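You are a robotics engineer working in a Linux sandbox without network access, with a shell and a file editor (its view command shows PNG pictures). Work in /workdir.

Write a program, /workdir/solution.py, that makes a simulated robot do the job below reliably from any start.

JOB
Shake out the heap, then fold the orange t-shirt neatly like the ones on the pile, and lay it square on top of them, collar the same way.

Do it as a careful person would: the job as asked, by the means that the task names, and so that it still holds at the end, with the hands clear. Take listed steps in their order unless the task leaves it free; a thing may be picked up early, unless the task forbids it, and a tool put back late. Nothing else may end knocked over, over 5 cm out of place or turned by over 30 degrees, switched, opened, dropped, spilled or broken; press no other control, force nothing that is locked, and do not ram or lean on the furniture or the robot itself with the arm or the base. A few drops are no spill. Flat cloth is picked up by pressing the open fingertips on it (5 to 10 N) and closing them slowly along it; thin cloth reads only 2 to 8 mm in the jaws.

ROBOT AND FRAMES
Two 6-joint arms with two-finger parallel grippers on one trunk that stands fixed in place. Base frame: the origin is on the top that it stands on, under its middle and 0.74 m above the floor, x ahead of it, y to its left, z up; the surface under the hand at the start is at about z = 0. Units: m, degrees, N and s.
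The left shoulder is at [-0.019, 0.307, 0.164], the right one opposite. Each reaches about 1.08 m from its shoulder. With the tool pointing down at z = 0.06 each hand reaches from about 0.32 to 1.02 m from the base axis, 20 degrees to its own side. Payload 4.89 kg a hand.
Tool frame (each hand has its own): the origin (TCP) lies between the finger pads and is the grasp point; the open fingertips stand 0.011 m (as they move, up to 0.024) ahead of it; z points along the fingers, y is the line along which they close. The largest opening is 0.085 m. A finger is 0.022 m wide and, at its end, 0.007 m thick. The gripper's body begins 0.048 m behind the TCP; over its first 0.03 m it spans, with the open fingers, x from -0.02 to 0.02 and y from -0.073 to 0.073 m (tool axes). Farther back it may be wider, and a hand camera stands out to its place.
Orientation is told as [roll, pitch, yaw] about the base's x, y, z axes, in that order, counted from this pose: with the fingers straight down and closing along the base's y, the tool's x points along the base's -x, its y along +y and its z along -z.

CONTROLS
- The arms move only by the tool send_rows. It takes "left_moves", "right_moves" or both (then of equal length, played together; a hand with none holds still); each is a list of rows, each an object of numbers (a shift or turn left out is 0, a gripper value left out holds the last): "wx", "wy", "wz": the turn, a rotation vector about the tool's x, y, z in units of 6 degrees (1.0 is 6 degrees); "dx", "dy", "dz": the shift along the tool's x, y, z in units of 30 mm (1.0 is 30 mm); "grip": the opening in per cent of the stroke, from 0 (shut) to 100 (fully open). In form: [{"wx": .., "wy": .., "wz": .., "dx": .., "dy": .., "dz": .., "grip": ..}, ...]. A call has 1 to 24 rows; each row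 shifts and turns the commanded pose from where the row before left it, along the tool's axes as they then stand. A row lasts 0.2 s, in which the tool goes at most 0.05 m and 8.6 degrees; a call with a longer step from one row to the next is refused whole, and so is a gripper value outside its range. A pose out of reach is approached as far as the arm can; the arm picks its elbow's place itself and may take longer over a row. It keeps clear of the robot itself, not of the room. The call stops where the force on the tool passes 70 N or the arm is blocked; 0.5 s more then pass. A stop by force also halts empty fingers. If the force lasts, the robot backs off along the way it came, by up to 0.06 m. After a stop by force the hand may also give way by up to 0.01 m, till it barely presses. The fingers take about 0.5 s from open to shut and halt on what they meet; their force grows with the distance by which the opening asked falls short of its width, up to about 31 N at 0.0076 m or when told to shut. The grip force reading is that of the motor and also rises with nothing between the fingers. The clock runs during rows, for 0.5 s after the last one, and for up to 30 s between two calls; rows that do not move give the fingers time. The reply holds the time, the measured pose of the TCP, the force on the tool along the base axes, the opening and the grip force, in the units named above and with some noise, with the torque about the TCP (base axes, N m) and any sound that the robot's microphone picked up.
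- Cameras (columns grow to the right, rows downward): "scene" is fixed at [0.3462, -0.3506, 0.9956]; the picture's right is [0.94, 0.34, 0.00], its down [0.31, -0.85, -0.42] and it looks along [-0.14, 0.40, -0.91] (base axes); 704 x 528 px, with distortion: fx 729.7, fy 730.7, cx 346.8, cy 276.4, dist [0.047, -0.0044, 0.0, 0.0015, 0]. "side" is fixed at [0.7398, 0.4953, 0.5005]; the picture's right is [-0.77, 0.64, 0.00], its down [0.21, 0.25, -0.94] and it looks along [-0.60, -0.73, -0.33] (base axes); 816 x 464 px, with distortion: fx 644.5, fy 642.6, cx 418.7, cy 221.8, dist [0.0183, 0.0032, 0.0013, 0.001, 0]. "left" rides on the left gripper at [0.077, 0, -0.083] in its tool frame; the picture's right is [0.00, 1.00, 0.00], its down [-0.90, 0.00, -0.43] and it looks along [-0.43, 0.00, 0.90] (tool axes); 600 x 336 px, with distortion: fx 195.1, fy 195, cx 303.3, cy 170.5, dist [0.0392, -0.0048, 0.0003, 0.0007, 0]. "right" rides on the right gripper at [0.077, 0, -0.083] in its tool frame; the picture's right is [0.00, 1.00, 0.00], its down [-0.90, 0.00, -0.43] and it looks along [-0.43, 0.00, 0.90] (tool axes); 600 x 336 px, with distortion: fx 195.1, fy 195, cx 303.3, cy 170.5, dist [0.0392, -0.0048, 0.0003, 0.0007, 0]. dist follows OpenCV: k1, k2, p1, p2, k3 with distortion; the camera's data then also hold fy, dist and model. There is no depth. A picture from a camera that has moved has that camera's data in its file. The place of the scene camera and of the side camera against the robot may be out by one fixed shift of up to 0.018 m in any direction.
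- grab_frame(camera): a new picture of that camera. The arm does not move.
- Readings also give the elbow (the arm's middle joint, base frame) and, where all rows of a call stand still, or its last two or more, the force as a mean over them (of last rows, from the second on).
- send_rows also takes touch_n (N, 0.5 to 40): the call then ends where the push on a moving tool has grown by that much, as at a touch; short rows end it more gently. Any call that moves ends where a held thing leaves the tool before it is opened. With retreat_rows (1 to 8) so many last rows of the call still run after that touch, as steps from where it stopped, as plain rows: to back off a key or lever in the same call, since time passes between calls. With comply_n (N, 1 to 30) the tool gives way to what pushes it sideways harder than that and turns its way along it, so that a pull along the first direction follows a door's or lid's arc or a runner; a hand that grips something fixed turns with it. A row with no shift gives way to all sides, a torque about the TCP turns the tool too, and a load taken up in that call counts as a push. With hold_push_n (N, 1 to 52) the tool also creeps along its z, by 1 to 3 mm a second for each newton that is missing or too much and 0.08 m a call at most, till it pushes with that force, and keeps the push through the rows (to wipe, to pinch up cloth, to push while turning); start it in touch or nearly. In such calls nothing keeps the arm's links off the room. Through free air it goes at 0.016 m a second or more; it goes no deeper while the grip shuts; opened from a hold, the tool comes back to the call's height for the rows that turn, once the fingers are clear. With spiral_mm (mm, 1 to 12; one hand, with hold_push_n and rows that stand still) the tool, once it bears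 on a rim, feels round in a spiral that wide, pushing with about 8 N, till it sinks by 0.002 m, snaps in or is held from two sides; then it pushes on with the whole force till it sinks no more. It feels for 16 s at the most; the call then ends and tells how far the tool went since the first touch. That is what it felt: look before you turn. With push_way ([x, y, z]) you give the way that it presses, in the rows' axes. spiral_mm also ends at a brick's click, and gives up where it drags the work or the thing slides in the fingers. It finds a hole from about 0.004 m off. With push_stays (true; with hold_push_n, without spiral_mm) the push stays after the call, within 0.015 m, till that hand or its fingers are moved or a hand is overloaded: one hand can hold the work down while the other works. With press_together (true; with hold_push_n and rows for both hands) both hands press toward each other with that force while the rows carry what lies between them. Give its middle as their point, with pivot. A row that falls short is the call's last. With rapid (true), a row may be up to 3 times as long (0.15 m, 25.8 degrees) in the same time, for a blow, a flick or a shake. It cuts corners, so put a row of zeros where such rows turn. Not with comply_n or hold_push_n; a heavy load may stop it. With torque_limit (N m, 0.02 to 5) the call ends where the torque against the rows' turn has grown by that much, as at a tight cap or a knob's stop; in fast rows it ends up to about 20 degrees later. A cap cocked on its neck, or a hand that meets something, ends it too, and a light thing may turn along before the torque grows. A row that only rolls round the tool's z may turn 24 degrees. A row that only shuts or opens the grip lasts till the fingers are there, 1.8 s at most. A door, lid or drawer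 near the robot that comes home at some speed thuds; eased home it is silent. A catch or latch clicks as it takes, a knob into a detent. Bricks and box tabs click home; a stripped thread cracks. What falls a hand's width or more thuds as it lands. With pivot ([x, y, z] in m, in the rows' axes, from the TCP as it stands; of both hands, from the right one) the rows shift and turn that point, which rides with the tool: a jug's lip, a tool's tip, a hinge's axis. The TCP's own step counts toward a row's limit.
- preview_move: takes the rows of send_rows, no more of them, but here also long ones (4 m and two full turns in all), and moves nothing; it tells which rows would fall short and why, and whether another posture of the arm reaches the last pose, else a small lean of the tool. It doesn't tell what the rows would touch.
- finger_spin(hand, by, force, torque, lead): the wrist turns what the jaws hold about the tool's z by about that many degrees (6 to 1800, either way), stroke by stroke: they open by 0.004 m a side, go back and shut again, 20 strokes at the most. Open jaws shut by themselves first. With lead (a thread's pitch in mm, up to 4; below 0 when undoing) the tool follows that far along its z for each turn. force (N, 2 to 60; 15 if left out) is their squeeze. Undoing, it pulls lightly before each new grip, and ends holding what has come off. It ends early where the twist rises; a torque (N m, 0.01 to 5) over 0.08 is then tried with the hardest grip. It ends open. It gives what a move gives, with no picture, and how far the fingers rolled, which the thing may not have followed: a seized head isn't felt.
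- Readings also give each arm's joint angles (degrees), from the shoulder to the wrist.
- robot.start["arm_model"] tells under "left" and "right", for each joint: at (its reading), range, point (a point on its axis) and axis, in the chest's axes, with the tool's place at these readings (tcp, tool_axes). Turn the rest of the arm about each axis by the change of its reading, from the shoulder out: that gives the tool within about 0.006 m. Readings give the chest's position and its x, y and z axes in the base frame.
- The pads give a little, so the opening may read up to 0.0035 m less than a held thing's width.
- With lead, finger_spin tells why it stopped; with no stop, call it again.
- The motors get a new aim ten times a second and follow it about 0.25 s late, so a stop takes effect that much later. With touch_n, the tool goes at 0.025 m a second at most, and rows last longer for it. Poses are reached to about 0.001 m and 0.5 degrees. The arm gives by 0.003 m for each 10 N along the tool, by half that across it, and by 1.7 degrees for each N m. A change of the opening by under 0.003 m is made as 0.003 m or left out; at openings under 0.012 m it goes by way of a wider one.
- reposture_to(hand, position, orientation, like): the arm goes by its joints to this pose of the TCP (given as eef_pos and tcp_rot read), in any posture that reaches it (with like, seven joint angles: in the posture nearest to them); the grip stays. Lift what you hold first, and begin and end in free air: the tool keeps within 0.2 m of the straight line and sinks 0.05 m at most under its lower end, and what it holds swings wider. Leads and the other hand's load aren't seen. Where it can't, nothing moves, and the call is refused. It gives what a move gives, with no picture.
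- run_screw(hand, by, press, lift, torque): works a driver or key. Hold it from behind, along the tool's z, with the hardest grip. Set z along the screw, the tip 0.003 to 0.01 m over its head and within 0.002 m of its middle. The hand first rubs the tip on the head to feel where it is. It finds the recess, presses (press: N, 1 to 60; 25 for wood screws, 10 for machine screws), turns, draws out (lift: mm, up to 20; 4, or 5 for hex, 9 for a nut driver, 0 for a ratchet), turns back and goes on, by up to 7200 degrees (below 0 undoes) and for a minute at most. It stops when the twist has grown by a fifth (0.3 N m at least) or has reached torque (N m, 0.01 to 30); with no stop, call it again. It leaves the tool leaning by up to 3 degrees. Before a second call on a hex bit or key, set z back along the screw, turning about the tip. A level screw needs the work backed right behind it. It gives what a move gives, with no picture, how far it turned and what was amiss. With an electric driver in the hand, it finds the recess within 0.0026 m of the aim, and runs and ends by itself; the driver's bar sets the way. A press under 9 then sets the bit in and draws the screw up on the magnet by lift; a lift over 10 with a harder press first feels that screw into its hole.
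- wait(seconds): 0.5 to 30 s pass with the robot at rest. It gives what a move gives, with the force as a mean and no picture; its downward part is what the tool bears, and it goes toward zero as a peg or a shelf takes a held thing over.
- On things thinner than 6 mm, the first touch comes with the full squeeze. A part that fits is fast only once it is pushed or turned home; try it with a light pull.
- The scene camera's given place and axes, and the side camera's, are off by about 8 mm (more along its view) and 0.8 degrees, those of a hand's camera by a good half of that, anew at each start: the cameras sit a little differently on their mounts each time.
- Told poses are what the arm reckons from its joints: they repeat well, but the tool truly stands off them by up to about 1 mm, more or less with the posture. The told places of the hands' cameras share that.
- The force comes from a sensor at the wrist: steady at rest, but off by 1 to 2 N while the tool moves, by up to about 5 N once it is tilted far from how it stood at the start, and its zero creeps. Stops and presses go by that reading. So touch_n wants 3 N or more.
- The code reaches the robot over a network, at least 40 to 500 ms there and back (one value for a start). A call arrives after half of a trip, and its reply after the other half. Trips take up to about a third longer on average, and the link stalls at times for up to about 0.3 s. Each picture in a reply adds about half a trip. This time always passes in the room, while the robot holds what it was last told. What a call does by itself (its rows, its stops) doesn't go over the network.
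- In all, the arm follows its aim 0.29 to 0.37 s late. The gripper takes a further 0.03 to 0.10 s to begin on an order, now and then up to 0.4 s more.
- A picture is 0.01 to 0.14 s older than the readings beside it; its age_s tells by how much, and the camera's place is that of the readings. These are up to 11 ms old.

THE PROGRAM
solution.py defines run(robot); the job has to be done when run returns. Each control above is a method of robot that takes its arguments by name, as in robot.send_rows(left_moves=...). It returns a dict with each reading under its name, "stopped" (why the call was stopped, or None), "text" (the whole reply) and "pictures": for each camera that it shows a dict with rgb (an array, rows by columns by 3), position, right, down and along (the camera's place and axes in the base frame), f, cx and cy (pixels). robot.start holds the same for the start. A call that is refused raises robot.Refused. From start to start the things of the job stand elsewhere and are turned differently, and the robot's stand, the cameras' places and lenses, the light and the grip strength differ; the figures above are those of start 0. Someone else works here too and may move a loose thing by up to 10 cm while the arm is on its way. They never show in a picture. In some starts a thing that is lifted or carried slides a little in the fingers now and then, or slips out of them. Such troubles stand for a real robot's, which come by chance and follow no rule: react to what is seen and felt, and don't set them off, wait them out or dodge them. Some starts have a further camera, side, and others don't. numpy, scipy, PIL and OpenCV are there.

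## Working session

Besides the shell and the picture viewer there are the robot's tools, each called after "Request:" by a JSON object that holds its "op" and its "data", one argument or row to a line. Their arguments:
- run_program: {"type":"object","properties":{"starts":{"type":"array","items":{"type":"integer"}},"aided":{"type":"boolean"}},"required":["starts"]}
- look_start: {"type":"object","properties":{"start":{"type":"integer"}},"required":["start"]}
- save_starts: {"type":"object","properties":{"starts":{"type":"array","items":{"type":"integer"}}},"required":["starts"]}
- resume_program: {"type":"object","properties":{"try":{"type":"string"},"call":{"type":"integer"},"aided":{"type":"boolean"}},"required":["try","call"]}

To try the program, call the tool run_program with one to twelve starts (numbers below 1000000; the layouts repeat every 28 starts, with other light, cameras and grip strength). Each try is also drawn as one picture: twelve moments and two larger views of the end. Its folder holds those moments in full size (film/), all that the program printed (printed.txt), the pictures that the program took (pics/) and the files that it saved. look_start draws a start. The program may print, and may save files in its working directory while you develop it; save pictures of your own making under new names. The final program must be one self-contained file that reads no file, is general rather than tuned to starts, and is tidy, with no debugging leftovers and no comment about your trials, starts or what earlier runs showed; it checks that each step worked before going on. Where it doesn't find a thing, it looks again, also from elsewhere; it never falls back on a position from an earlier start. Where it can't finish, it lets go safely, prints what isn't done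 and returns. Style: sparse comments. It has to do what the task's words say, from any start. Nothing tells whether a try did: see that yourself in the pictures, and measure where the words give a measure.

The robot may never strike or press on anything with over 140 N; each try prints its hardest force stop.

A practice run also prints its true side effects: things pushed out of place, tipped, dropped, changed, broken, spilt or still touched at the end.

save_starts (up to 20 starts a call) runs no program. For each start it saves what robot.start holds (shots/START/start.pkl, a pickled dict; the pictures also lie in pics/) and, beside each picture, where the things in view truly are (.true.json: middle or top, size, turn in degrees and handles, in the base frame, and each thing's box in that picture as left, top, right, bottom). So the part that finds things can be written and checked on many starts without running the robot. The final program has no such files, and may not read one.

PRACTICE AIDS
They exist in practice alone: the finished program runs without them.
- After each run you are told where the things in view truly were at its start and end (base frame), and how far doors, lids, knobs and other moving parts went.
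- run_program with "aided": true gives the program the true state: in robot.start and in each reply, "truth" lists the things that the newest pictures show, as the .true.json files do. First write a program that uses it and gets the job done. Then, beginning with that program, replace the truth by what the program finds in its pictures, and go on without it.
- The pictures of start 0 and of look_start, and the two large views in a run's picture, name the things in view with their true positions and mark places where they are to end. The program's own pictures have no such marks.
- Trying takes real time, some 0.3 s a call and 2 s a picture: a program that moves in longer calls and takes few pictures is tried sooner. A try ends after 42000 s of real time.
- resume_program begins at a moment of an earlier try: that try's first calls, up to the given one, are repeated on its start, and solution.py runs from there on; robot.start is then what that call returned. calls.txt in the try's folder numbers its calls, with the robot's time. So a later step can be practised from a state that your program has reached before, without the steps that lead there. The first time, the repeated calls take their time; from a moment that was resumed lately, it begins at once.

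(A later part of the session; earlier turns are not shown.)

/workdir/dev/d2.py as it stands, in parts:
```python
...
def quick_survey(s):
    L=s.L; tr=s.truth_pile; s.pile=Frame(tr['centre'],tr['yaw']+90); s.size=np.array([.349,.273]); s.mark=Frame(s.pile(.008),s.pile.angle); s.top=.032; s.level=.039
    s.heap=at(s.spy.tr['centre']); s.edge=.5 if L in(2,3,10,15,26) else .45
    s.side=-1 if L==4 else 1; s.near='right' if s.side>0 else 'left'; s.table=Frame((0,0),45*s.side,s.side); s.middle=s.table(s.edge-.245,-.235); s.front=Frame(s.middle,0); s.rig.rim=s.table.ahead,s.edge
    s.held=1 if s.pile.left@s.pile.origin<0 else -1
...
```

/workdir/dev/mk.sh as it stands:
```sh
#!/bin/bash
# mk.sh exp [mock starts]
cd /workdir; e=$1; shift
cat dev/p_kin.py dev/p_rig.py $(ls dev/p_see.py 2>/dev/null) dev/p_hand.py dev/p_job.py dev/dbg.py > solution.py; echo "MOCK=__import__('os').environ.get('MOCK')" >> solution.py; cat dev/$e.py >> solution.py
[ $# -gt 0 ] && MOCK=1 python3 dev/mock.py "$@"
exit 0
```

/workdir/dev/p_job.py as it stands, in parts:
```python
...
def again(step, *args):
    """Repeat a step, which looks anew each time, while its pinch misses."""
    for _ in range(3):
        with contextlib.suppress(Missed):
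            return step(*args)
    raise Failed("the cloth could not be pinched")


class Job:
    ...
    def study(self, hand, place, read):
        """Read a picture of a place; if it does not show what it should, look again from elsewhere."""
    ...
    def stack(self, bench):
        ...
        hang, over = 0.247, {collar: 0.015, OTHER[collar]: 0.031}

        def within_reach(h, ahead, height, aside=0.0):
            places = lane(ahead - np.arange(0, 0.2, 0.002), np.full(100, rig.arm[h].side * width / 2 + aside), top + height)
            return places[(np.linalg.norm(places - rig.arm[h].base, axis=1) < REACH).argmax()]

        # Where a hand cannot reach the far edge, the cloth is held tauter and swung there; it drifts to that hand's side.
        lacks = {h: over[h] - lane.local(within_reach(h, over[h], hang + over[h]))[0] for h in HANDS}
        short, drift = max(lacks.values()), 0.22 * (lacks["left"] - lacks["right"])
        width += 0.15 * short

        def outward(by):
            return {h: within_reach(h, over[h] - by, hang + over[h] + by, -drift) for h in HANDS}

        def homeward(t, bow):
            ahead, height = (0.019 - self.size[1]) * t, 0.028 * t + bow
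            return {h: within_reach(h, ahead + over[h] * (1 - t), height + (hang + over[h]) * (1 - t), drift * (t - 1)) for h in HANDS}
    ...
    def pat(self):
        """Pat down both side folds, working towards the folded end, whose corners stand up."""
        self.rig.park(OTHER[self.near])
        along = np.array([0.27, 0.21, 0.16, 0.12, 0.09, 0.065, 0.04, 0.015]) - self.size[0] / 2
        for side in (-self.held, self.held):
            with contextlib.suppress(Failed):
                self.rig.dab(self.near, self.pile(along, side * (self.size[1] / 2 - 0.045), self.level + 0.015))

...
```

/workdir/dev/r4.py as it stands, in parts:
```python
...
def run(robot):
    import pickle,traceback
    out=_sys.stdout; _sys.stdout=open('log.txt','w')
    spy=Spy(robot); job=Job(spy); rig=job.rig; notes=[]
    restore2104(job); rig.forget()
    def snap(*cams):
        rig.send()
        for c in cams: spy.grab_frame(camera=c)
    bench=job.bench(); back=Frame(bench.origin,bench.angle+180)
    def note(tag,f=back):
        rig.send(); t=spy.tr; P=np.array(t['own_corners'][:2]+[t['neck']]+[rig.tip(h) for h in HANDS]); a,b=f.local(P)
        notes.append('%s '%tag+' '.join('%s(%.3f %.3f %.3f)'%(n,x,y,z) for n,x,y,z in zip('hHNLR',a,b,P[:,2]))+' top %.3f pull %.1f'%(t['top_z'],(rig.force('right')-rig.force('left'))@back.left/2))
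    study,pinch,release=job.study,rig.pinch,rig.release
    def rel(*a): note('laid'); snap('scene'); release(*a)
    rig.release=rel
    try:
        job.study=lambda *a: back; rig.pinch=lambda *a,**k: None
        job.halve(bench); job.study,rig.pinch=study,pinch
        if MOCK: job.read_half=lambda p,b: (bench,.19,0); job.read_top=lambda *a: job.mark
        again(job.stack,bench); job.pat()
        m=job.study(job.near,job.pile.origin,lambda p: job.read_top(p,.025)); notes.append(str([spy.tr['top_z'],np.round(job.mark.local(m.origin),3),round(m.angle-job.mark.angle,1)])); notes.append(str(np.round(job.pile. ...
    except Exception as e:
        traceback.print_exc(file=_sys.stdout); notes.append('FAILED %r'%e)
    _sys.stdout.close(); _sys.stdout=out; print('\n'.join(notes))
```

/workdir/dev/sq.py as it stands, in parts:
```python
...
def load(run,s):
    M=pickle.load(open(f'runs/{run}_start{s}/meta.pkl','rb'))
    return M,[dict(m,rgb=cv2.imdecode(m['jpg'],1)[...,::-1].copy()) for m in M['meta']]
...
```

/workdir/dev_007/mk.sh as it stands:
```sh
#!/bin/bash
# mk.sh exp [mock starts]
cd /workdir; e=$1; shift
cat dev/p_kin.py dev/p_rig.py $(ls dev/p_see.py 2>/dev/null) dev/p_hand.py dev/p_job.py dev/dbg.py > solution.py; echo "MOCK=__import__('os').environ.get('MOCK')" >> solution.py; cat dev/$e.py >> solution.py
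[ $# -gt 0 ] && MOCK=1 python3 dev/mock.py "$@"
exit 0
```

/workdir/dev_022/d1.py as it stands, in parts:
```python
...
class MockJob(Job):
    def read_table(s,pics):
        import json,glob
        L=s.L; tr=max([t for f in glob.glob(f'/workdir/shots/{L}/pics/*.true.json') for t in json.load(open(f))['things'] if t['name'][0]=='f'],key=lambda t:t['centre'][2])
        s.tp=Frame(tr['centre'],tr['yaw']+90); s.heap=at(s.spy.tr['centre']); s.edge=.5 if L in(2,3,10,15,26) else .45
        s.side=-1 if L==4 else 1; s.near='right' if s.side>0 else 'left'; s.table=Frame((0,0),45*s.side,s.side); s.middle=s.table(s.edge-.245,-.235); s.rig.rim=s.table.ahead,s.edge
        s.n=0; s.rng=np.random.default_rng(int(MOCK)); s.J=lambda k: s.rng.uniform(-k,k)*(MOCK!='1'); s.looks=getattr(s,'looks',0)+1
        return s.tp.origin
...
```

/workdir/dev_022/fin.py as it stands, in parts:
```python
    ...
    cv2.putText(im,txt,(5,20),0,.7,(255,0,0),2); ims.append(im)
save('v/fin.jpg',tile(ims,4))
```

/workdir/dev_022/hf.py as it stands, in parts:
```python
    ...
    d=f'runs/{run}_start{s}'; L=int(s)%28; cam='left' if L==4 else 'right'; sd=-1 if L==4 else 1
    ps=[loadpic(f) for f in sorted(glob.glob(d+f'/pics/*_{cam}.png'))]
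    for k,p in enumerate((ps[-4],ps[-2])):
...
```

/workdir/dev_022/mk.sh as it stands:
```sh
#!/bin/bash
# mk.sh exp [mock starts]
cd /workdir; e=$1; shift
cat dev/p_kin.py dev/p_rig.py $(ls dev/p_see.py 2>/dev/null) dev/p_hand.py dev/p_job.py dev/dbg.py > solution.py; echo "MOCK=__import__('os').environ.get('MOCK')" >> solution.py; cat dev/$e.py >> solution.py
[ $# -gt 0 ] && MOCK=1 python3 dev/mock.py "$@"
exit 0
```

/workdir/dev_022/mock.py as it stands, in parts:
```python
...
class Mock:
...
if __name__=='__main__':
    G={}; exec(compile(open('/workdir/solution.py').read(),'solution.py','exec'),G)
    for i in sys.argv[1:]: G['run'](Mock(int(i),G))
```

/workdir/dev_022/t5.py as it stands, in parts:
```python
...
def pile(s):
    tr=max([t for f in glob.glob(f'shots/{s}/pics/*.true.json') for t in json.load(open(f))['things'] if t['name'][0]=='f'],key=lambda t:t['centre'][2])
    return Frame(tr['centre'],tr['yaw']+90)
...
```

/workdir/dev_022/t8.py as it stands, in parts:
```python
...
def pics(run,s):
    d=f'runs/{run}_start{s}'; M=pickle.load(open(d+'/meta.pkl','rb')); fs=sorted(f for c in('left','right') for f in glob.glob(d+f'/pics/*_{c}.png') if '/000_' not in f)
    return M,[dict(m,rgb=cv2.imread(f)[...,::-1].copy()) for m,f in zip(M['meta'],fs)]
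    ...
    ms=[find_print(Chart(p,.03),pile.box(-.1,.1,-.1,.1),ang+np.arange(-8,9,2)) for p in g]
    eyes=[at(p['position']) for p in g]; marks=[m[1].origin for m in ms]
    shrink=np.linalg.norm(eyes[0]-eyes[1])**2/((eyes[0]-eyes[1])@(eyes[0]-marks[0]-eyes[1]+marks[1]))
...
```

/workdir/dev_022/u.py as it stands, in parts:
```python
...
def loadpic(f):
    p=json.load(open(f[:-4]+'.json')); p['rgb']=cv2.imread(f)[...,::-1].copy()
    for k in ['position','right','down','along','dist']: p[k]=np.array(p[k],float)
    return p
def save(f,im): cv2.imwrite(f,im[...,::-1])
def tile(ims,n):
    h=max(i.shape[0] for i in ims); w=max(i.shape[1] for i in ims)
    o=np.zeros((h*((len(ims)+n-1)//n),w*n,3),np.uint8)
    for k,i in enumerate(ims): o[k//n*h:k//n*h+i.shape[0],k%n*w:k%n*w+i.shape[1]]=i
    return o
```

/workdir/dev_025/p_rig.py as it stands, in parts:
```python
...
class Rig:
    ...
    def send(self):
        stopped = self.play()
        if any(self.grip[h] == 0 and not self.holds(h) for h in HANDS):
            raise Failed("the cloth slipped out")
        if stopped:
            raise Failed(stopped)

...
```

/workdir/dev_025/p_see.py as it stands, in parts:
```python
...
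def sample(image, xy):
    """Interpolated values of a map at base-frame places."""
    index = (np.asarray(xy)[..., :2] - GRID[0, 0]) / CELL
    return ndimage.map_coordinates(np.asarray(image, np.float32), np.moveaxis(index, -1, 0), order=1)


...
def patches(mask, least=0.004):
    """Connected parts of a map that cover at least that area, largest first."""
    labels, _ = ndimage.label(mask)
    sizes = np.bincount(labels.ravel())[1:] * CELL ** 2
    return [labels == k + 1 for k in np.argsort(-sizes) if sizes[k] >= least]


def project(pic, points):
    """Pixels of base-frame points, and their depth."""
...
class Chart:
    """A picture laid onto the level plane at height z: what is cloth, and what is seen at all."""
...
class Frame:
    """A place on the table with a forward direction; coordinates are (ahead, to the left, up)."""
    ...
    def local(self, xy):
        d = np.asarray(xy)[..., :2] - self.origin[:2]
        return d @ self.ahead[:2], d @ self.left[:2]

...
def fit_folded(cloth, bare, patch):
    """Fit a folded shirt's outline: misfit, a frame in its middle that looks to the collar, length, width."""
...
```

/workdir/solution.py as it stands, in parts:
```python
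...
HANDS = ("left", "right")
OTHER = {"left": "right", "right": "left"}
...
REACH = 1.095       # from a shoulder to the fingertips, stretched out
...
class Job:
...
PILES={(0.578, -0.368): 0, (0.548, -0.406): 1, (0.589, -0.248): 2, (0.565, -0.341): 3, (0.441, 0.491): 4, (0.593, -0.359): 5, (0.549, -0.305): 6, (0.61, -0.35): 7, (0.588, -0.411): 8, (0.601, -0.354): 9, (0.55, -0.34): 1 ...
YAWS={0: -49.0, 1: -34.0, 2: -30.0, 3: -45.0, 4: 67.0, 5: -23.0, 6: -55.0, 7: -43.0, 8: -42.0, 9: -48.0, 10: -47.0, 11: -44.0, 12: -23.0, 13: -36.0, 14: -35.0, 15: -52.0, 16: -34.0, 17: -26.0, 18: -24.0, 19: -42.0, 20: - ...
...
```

View /workdir/runs/029_start2104/film.png

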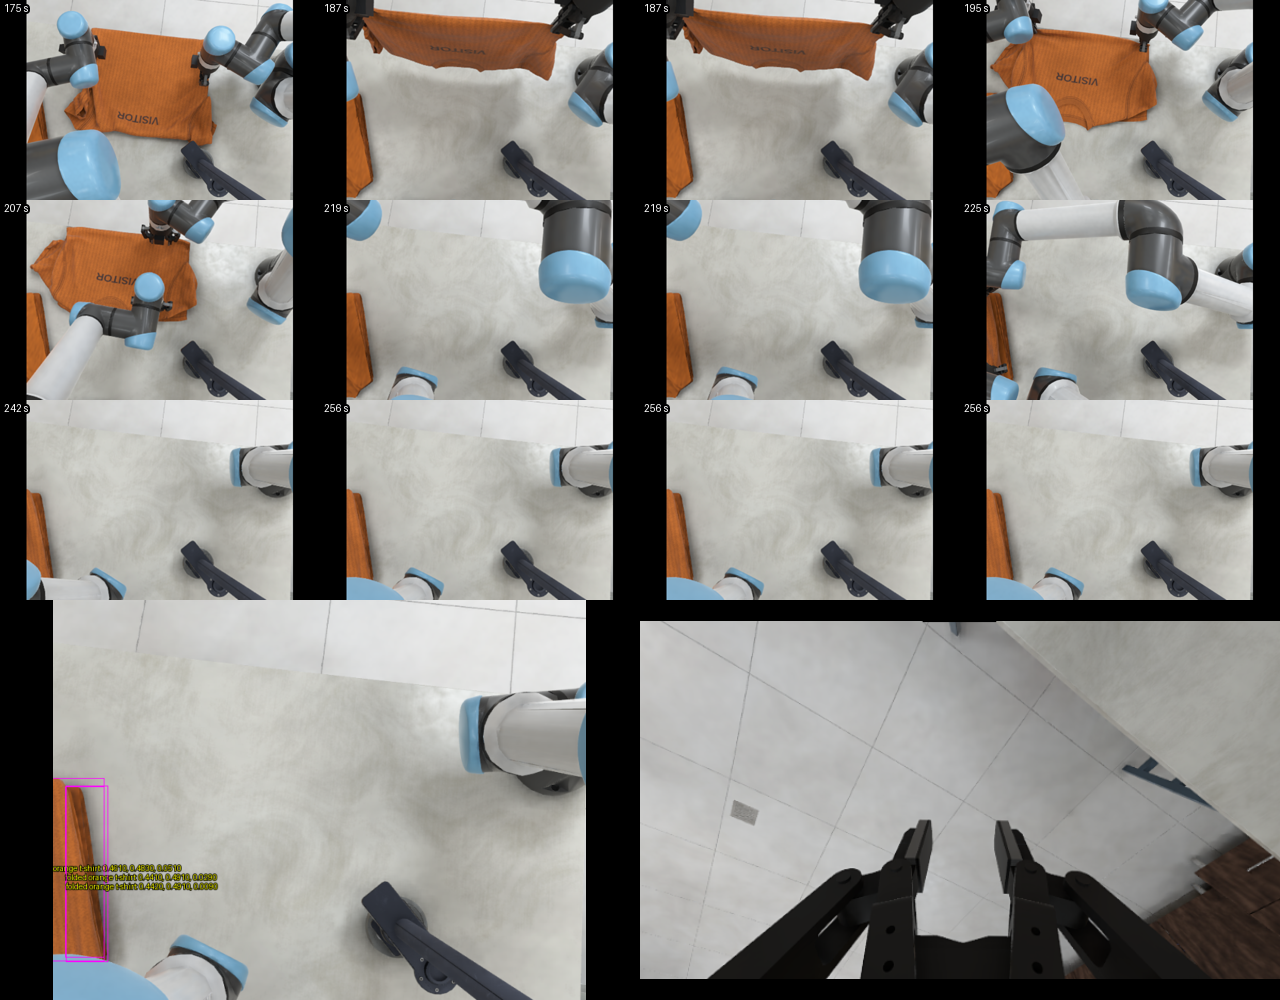

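```bash
cd /workdir && python3 - <<'E'
import cv2
a=cv2.imread('runs/029_start2104/pics/119_left.png')[20:260,180:440]
import glob
b=cv2.imread(sorted(glob.glob('runs/027_start2104/pics/*_left.png'))[-1])[20:260,180:440]
import numpy as np
im=np.hstack([cv2.resize(x,None,fx=3,fy=3,interpolation=cv2.INTER_CUBIC) for x in (a,b)])
cv2.imwrite('v/b.jpg',im)
E
```

```text
(no output)
```

View /workdir/v/b.jpg

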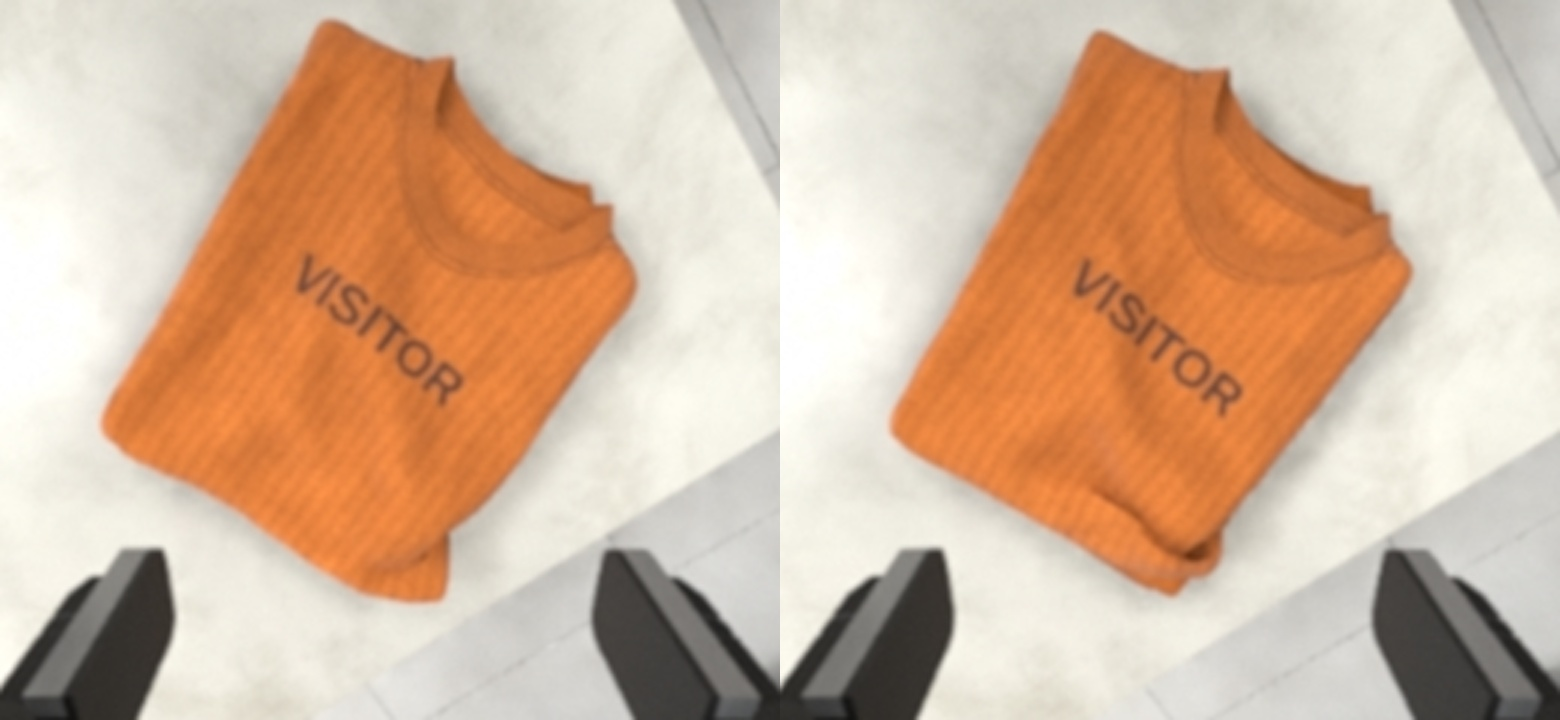

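```bash
cd /workdir && cat > dev/jr.py <<'E'
import sys
from t8 import *
# jr.py pics... : layout 4 resumes in the pile's true frame
d='runs/025_start2104'; L=4; cam='left'; ims=[]
tr=max([t for f in glob.glob(f'shots/{L}/pics/*.true.json') for t in json.load(open(f))['things'] if t['name'][0]=='f'],key=lambda t:t['centre'][2])
F=Frame(tr['centre'],tr['yaw']+90); ps=[loadpic(f) for f in sorted(glob.glob(d+f'/pics/*_{cam}.png'))]
for fn in sys.argv[1:]:
    last=loadpic(fn); same=[p for p in ps[:-1] if np.linalg.norm(p['position']-last['position'])<.03]; bare=same[0]
    c=Chart(bare,.03); pa=[p for p in patches(c.cloth,.05) if sample(p,F.origin[None])[0]>.5][0]; _,f0,l0,w0=fit_folded(c.cloth,c.bare,pa)
    shift=f0.origin-F(-.0035); G_=Frame(F.origin+shift,F.angle)
    for pic,z in ([(bare,.03)] if not ims else [])+[(last,.052)]:
        r=.001; n=240; a,b=np.meshgrid(np.arange(n,-n,-1)*r,np.arange(n,-n,-1)*r,indexing='ij')
        u,v=project(pic,G_(a,b,z)); im=cv2.remap(pic['rgb'],u.astype('f4'),v.astype('f4'),cv2.INTER_CUBIC)
        g=im.astype(float); k=g[140:340,160:320].mean((0,1)); im=np.clip((g-k)*1.7+k*1.05,0,255).astype(np.uint8)
        for g,col in((0,(0,255,0)),(25,(0,0,255)),(-25,(0,0,255))): cv2.rectangle(im,(n-143-g,n-186-g),(n+143+g,n+186+g),col,1)
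        ims.append(im)
save('v/fin.jpg',tile(ims,4))
E
PYTHONPATH=dev python3 dev/jr.py runs/029_start2104/pics/119_left.png $(ls runs/027_start2104/pics/*_left.png | tail -1)
```

```text
Traceback (most recent call last):
  File "/workdir/dev/jr.py", line 2, in <module>
    from t8 import *
  File "/workdir/dev/t8.py", line 2, in <module>
    from u import *
  File "/workdir/dev/u.py", line 1, in <module>
    import pickle,json,numpy as np,cv2,glob,os
ModuleNotFoundError: No module named 'cv2'
```

View /workdir/v/fin.jpg

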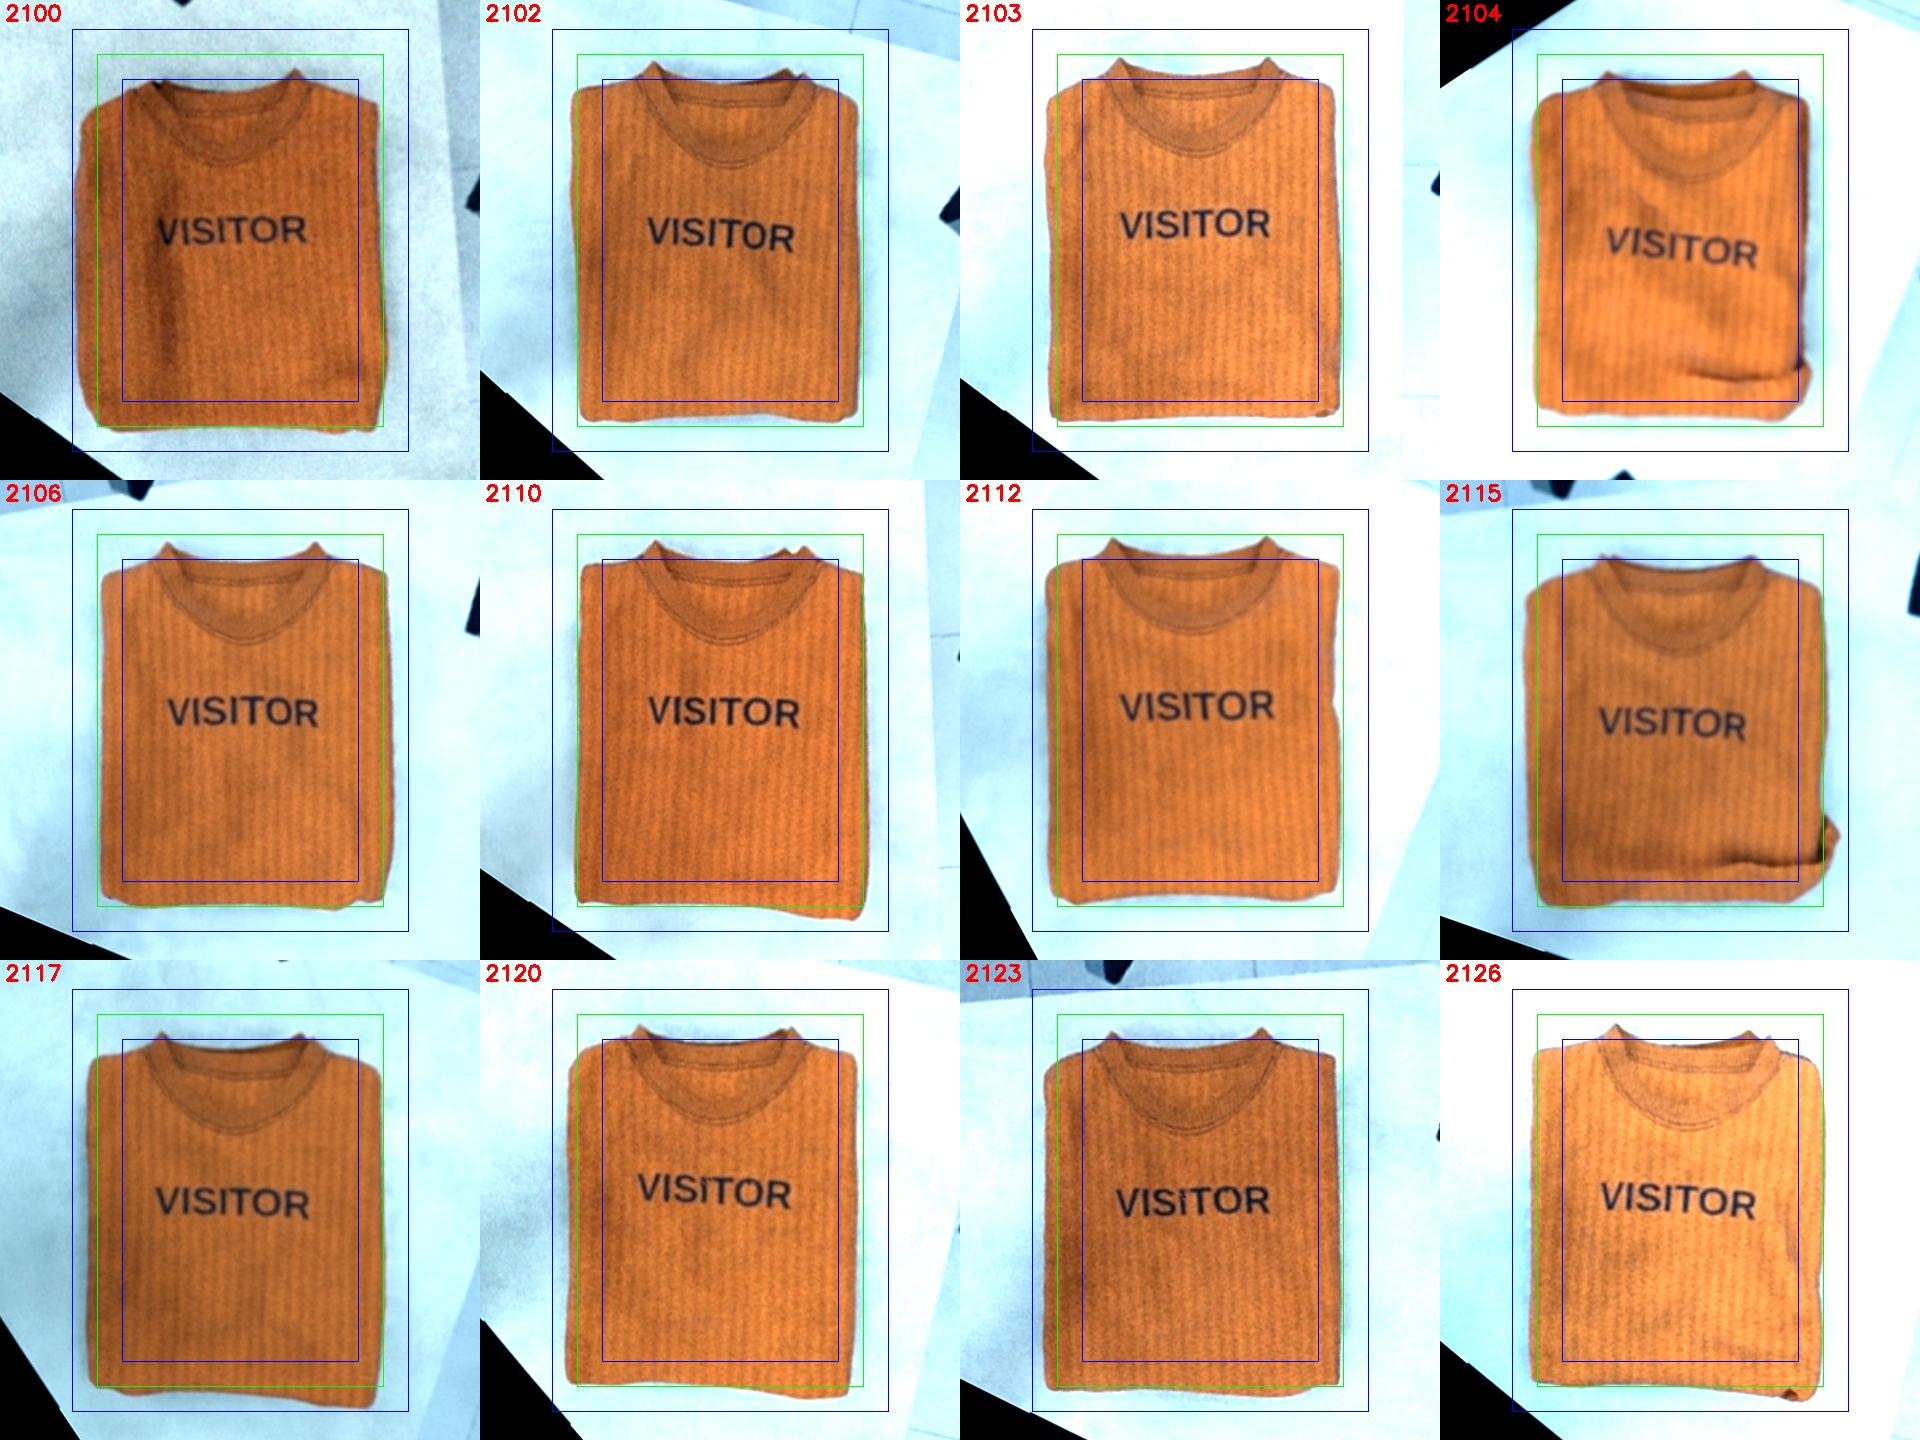

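```bash
cd /workdir && python3 dev/jr.py runs/029_start2104/pics/119_left.png $(ls runs/027_start2104/pics/*_left.png | tail -1)
```

```text
(no output)
```

View /workdir/v/fin.jpg

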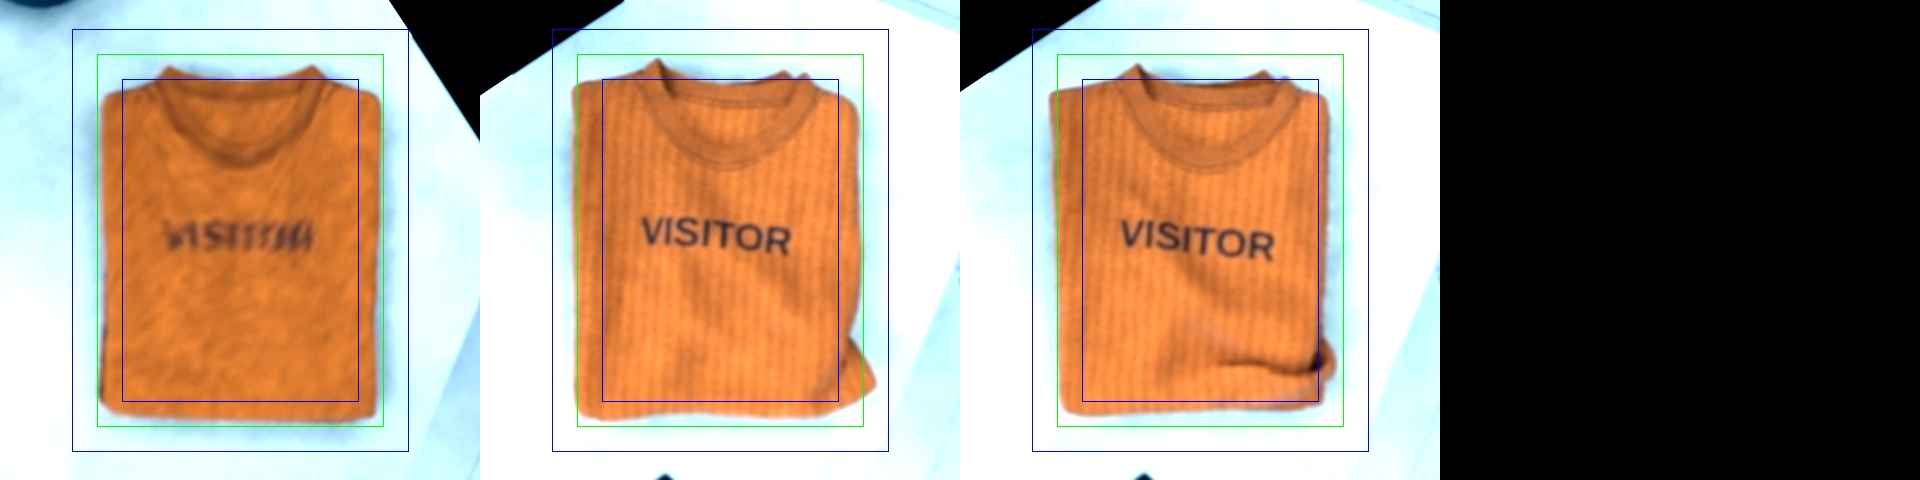

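```bash
cd /workdir && sed -i 's/0.22 \* (lacks\["left"\]/0.12 * (lacks["left"]/' dev/p_job.py && python3 - <<'E'
s=open('dev/r4.py').read()
s=s.replace("again(job.stack,bench); job.pat()","again(job.stack,bench); rig.send(); notes.append(str(np.round(job.pile.local(np.array(spy.tr['corners'])),3))); job.study(job.near,job.pile.origin,lambda p: 0); job.pat()")
open('dev/r4.py','w').write(s)
E
grep -n "lacks\[" dev/p_job.py; dev/mk.sh r4 && python3 -c "import solution"
```

```text
430:        short, drift = max(lacks.values()), 0.12 * (lacks["left"] - lacks["right"])
```

Request:
{"op": "resume_program", "data": {
  "try": "025_start2104",
  "call": 66,
  "aided": true
}}

```text
start 2104: the program ran to its end; ended at 258 s after 27 calls; force stops 0; side effects: none; picture: runs/030_start2104/film.png
truly, at the start (base frame, m): orange t-shirt middle [0.194, 0.149, 0.044], its own corners (two of the hem, then the upper outer ends) [[0.122, 0.21, 0.004], [0.215, 0.155, 0.002], [0.048, 0.117, 0.012], [0.187, 0.24, 0.001]], the middle of its top edge [0.249, 0.049, 0.005], 12% lying open; folded orange t-shirt middle [0.441, 0.491, 0.029], turned 67.0 degrees; folded orange t-shirt middle [0.442, 0.491, 0.009], turned 64.0 degrees
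truly, at the end (base frame, m): orange t-shirt middle [0.463, 0.482, 0.05], its own corners (two of the hem, then the upper outer ends) [[0.309, 0.527, 0.041], [0.362, 0.582, 0.041], [0.457, 0.433, 0.042], [0.418, 0.561, 0.049]], the middle of its top edge [0.308, 0.566, 0.042], 28% lying open; folded orange t-shirt middle [0.441, 0.491, 0.029], turned 67.0 degrees; folded orange t-shirt middle [0.442, 0.491, 0.009], turned 64.0 degrees
laid h(-0.290 -0.255 0.002) H(-0.285 0.216 0.003) N(-0.331 0.023 0.004) L(-0.014 0.206 0.013) R(-0.012 -0.207 0.014) top 0.031 pull 0.2
laid h(-0.598 0.284 0.041) H(-0.600 0.360 0.041) N(-0.626 0.309 0.042) L(-0.532 0.209 0.066) R(-0.285 0.306 0.069) top 0.097 pull -0.6
[[-0.174 -0.159  0.13   0.149]
 [ 0.133 -0.145 -0.14   0.138]]
[0.079, array([-0.006,  0.   ]), np.float64(-5.5)]
[[-0.172 -0.164  0.13   0.15 ]
 [ 0.139 -0.144 -0.139  0.14 ]]
```

```bash
cd /workdir && python3 dev/jr.py runs/029_start2104/pics/119_left.png $(ls runs/030_start2104/pics/*_left.png | tail -2)
```

```text
(no output)
```

View /workdir/v/fin.jpg

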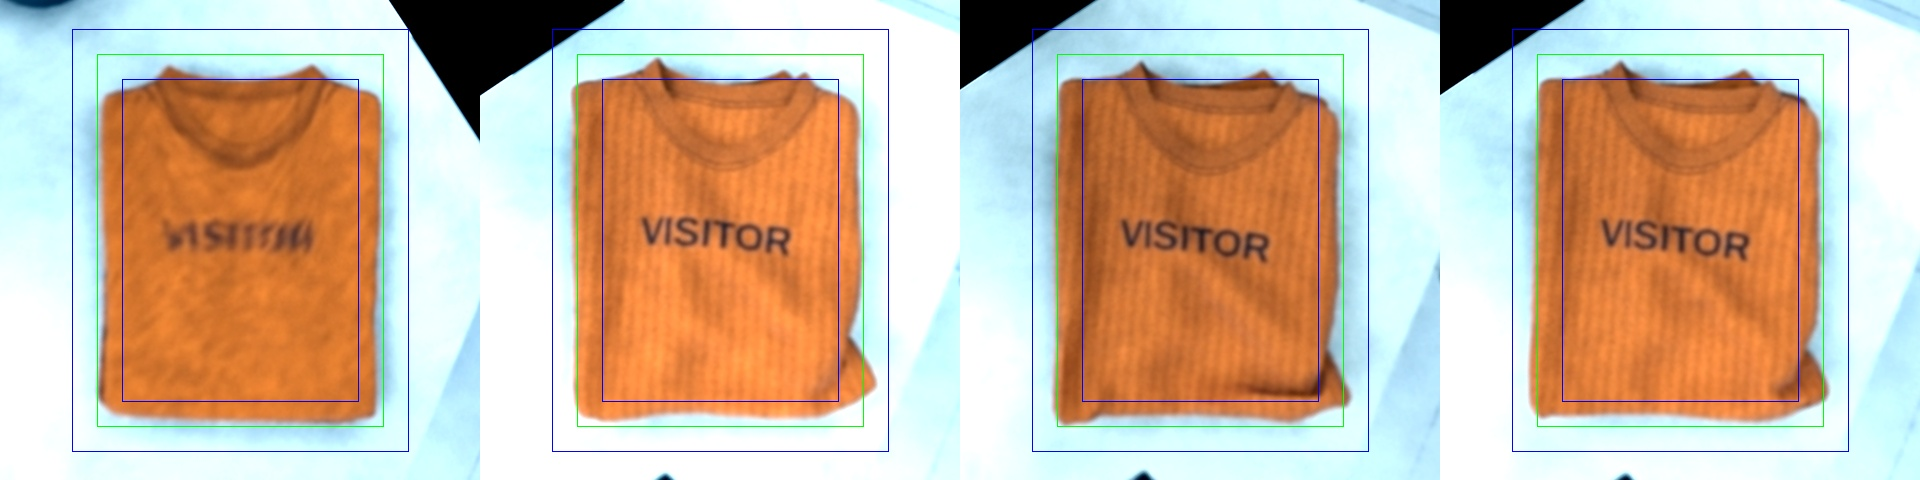

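```bash
cd /workdir && dev/mk.sh d2 && cat > /tmp/sh.py <<'E'
import os,sys,pickle,json,types
os.environ['MOCK']='1'
sys.path.insert(0,'/workdir'); sys.path.insert(0,'/workdir/dev')
from mock import Mock
G={}; exec(compile(open('/workdir/solution.py').read(),'solution.py','exec'),G); globals().update({k:v for k,v in G.items() if k!='Mock' and not k.startswith('__')})
for L in range(28):
    try:
        m=Mock(L,G); job=Job(m); job.L=L; job.spy=types.SimpleNamespace(tr=dict(centre=[.3,0,0])); job.truth_pile=dict(centre=[k for k in PILES if PILES[k]==L][0],yaw=YAWS[L]); quick_survey(job)
    except Exception as e: print(L,repr(e)); continue
    held=job.held; rig=job.rig; collar='left' if held>0 else 'right'; width=.25; top=job.level
    middle=(.008-.19-job.size[0]/2)/2+.02+.126
    lane=Frame(job.pile(middle,-held*job.size[1]/2),job.pile.angle-90*held); hang,over=.247,{collar:.015,OTHER[collar]:.031}
    def wr(h,ahead,height):
        places = lane(ahead - np.arange(0, 0.2, 0.002), np.full(100, rig.arm[h].side * width / 2), top + height)
        return places[(np.linalg.norm(places - rig.arm[h].base, axis=1) < REACH).argmax()]
    print(L,held,{h: round(float(over[h] - lane.local(wr(h, over[h], hang + over[h]))[0]),3) for h in HANDS})
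E
python3 /tmp/sh.py
```

```text
0 1 {'left': 0.002, 'right': -0.0}
1 1 {'left': 0.0, 'right': -0.0}
2 1 {'left': 0.0, 'right': -0.0}
3 1 {'left': -0.0, 'right': 0.0}
4 1 {'left': 0.0, 'right': 0.082}
5 1 {'left': 0.0, 'right': 0.0}
6 1 {'left': -0.0, 'right': -0.0}
7 1 {'left': 0.0, 'right': -0.0}
8 1 {'left': 0.028, 'right': -0.0}
9 1 {'left': 0.004, 'right': -0.0}
10 1 {'left': -0.0, 'right': 0.0}
11 1 {'left': 0.0, 'right': -0.0}
12 1 {'left': 0.0, 'right': 0.0}
13 1 {'left': 0.0, 'right': -0.0}
14 1 {'left': -0.0, 'right': 0.0}
15 1 {'left': 0.0, 'right': 0.0}
16 1 {'left': 0.0, 'right': -0.0}
17 1 {'left': 0.0, 'right': 0.0}
18 1 {'left': -0.0, 'right': 0.0}
19 1 {'left': 0.0, 'right': -0.0}
20 1 {'left': 0.0, 'right': -0.0}
21 1 {'left': 0.0, 'right': -0.0}
22 1 {'left': 0.014, 'right': -0.0}
23 1 {'left': 0.0, 'right': -0.0}
24 1 {'left': 0.0, 'right': 0.0}
25 1 {'left': -0.0, 'right': -0.0}
26 1 {'left': 0.0, 'right': 0.0}
27 1 {'left': 0.0, 'right': 0.0}
```

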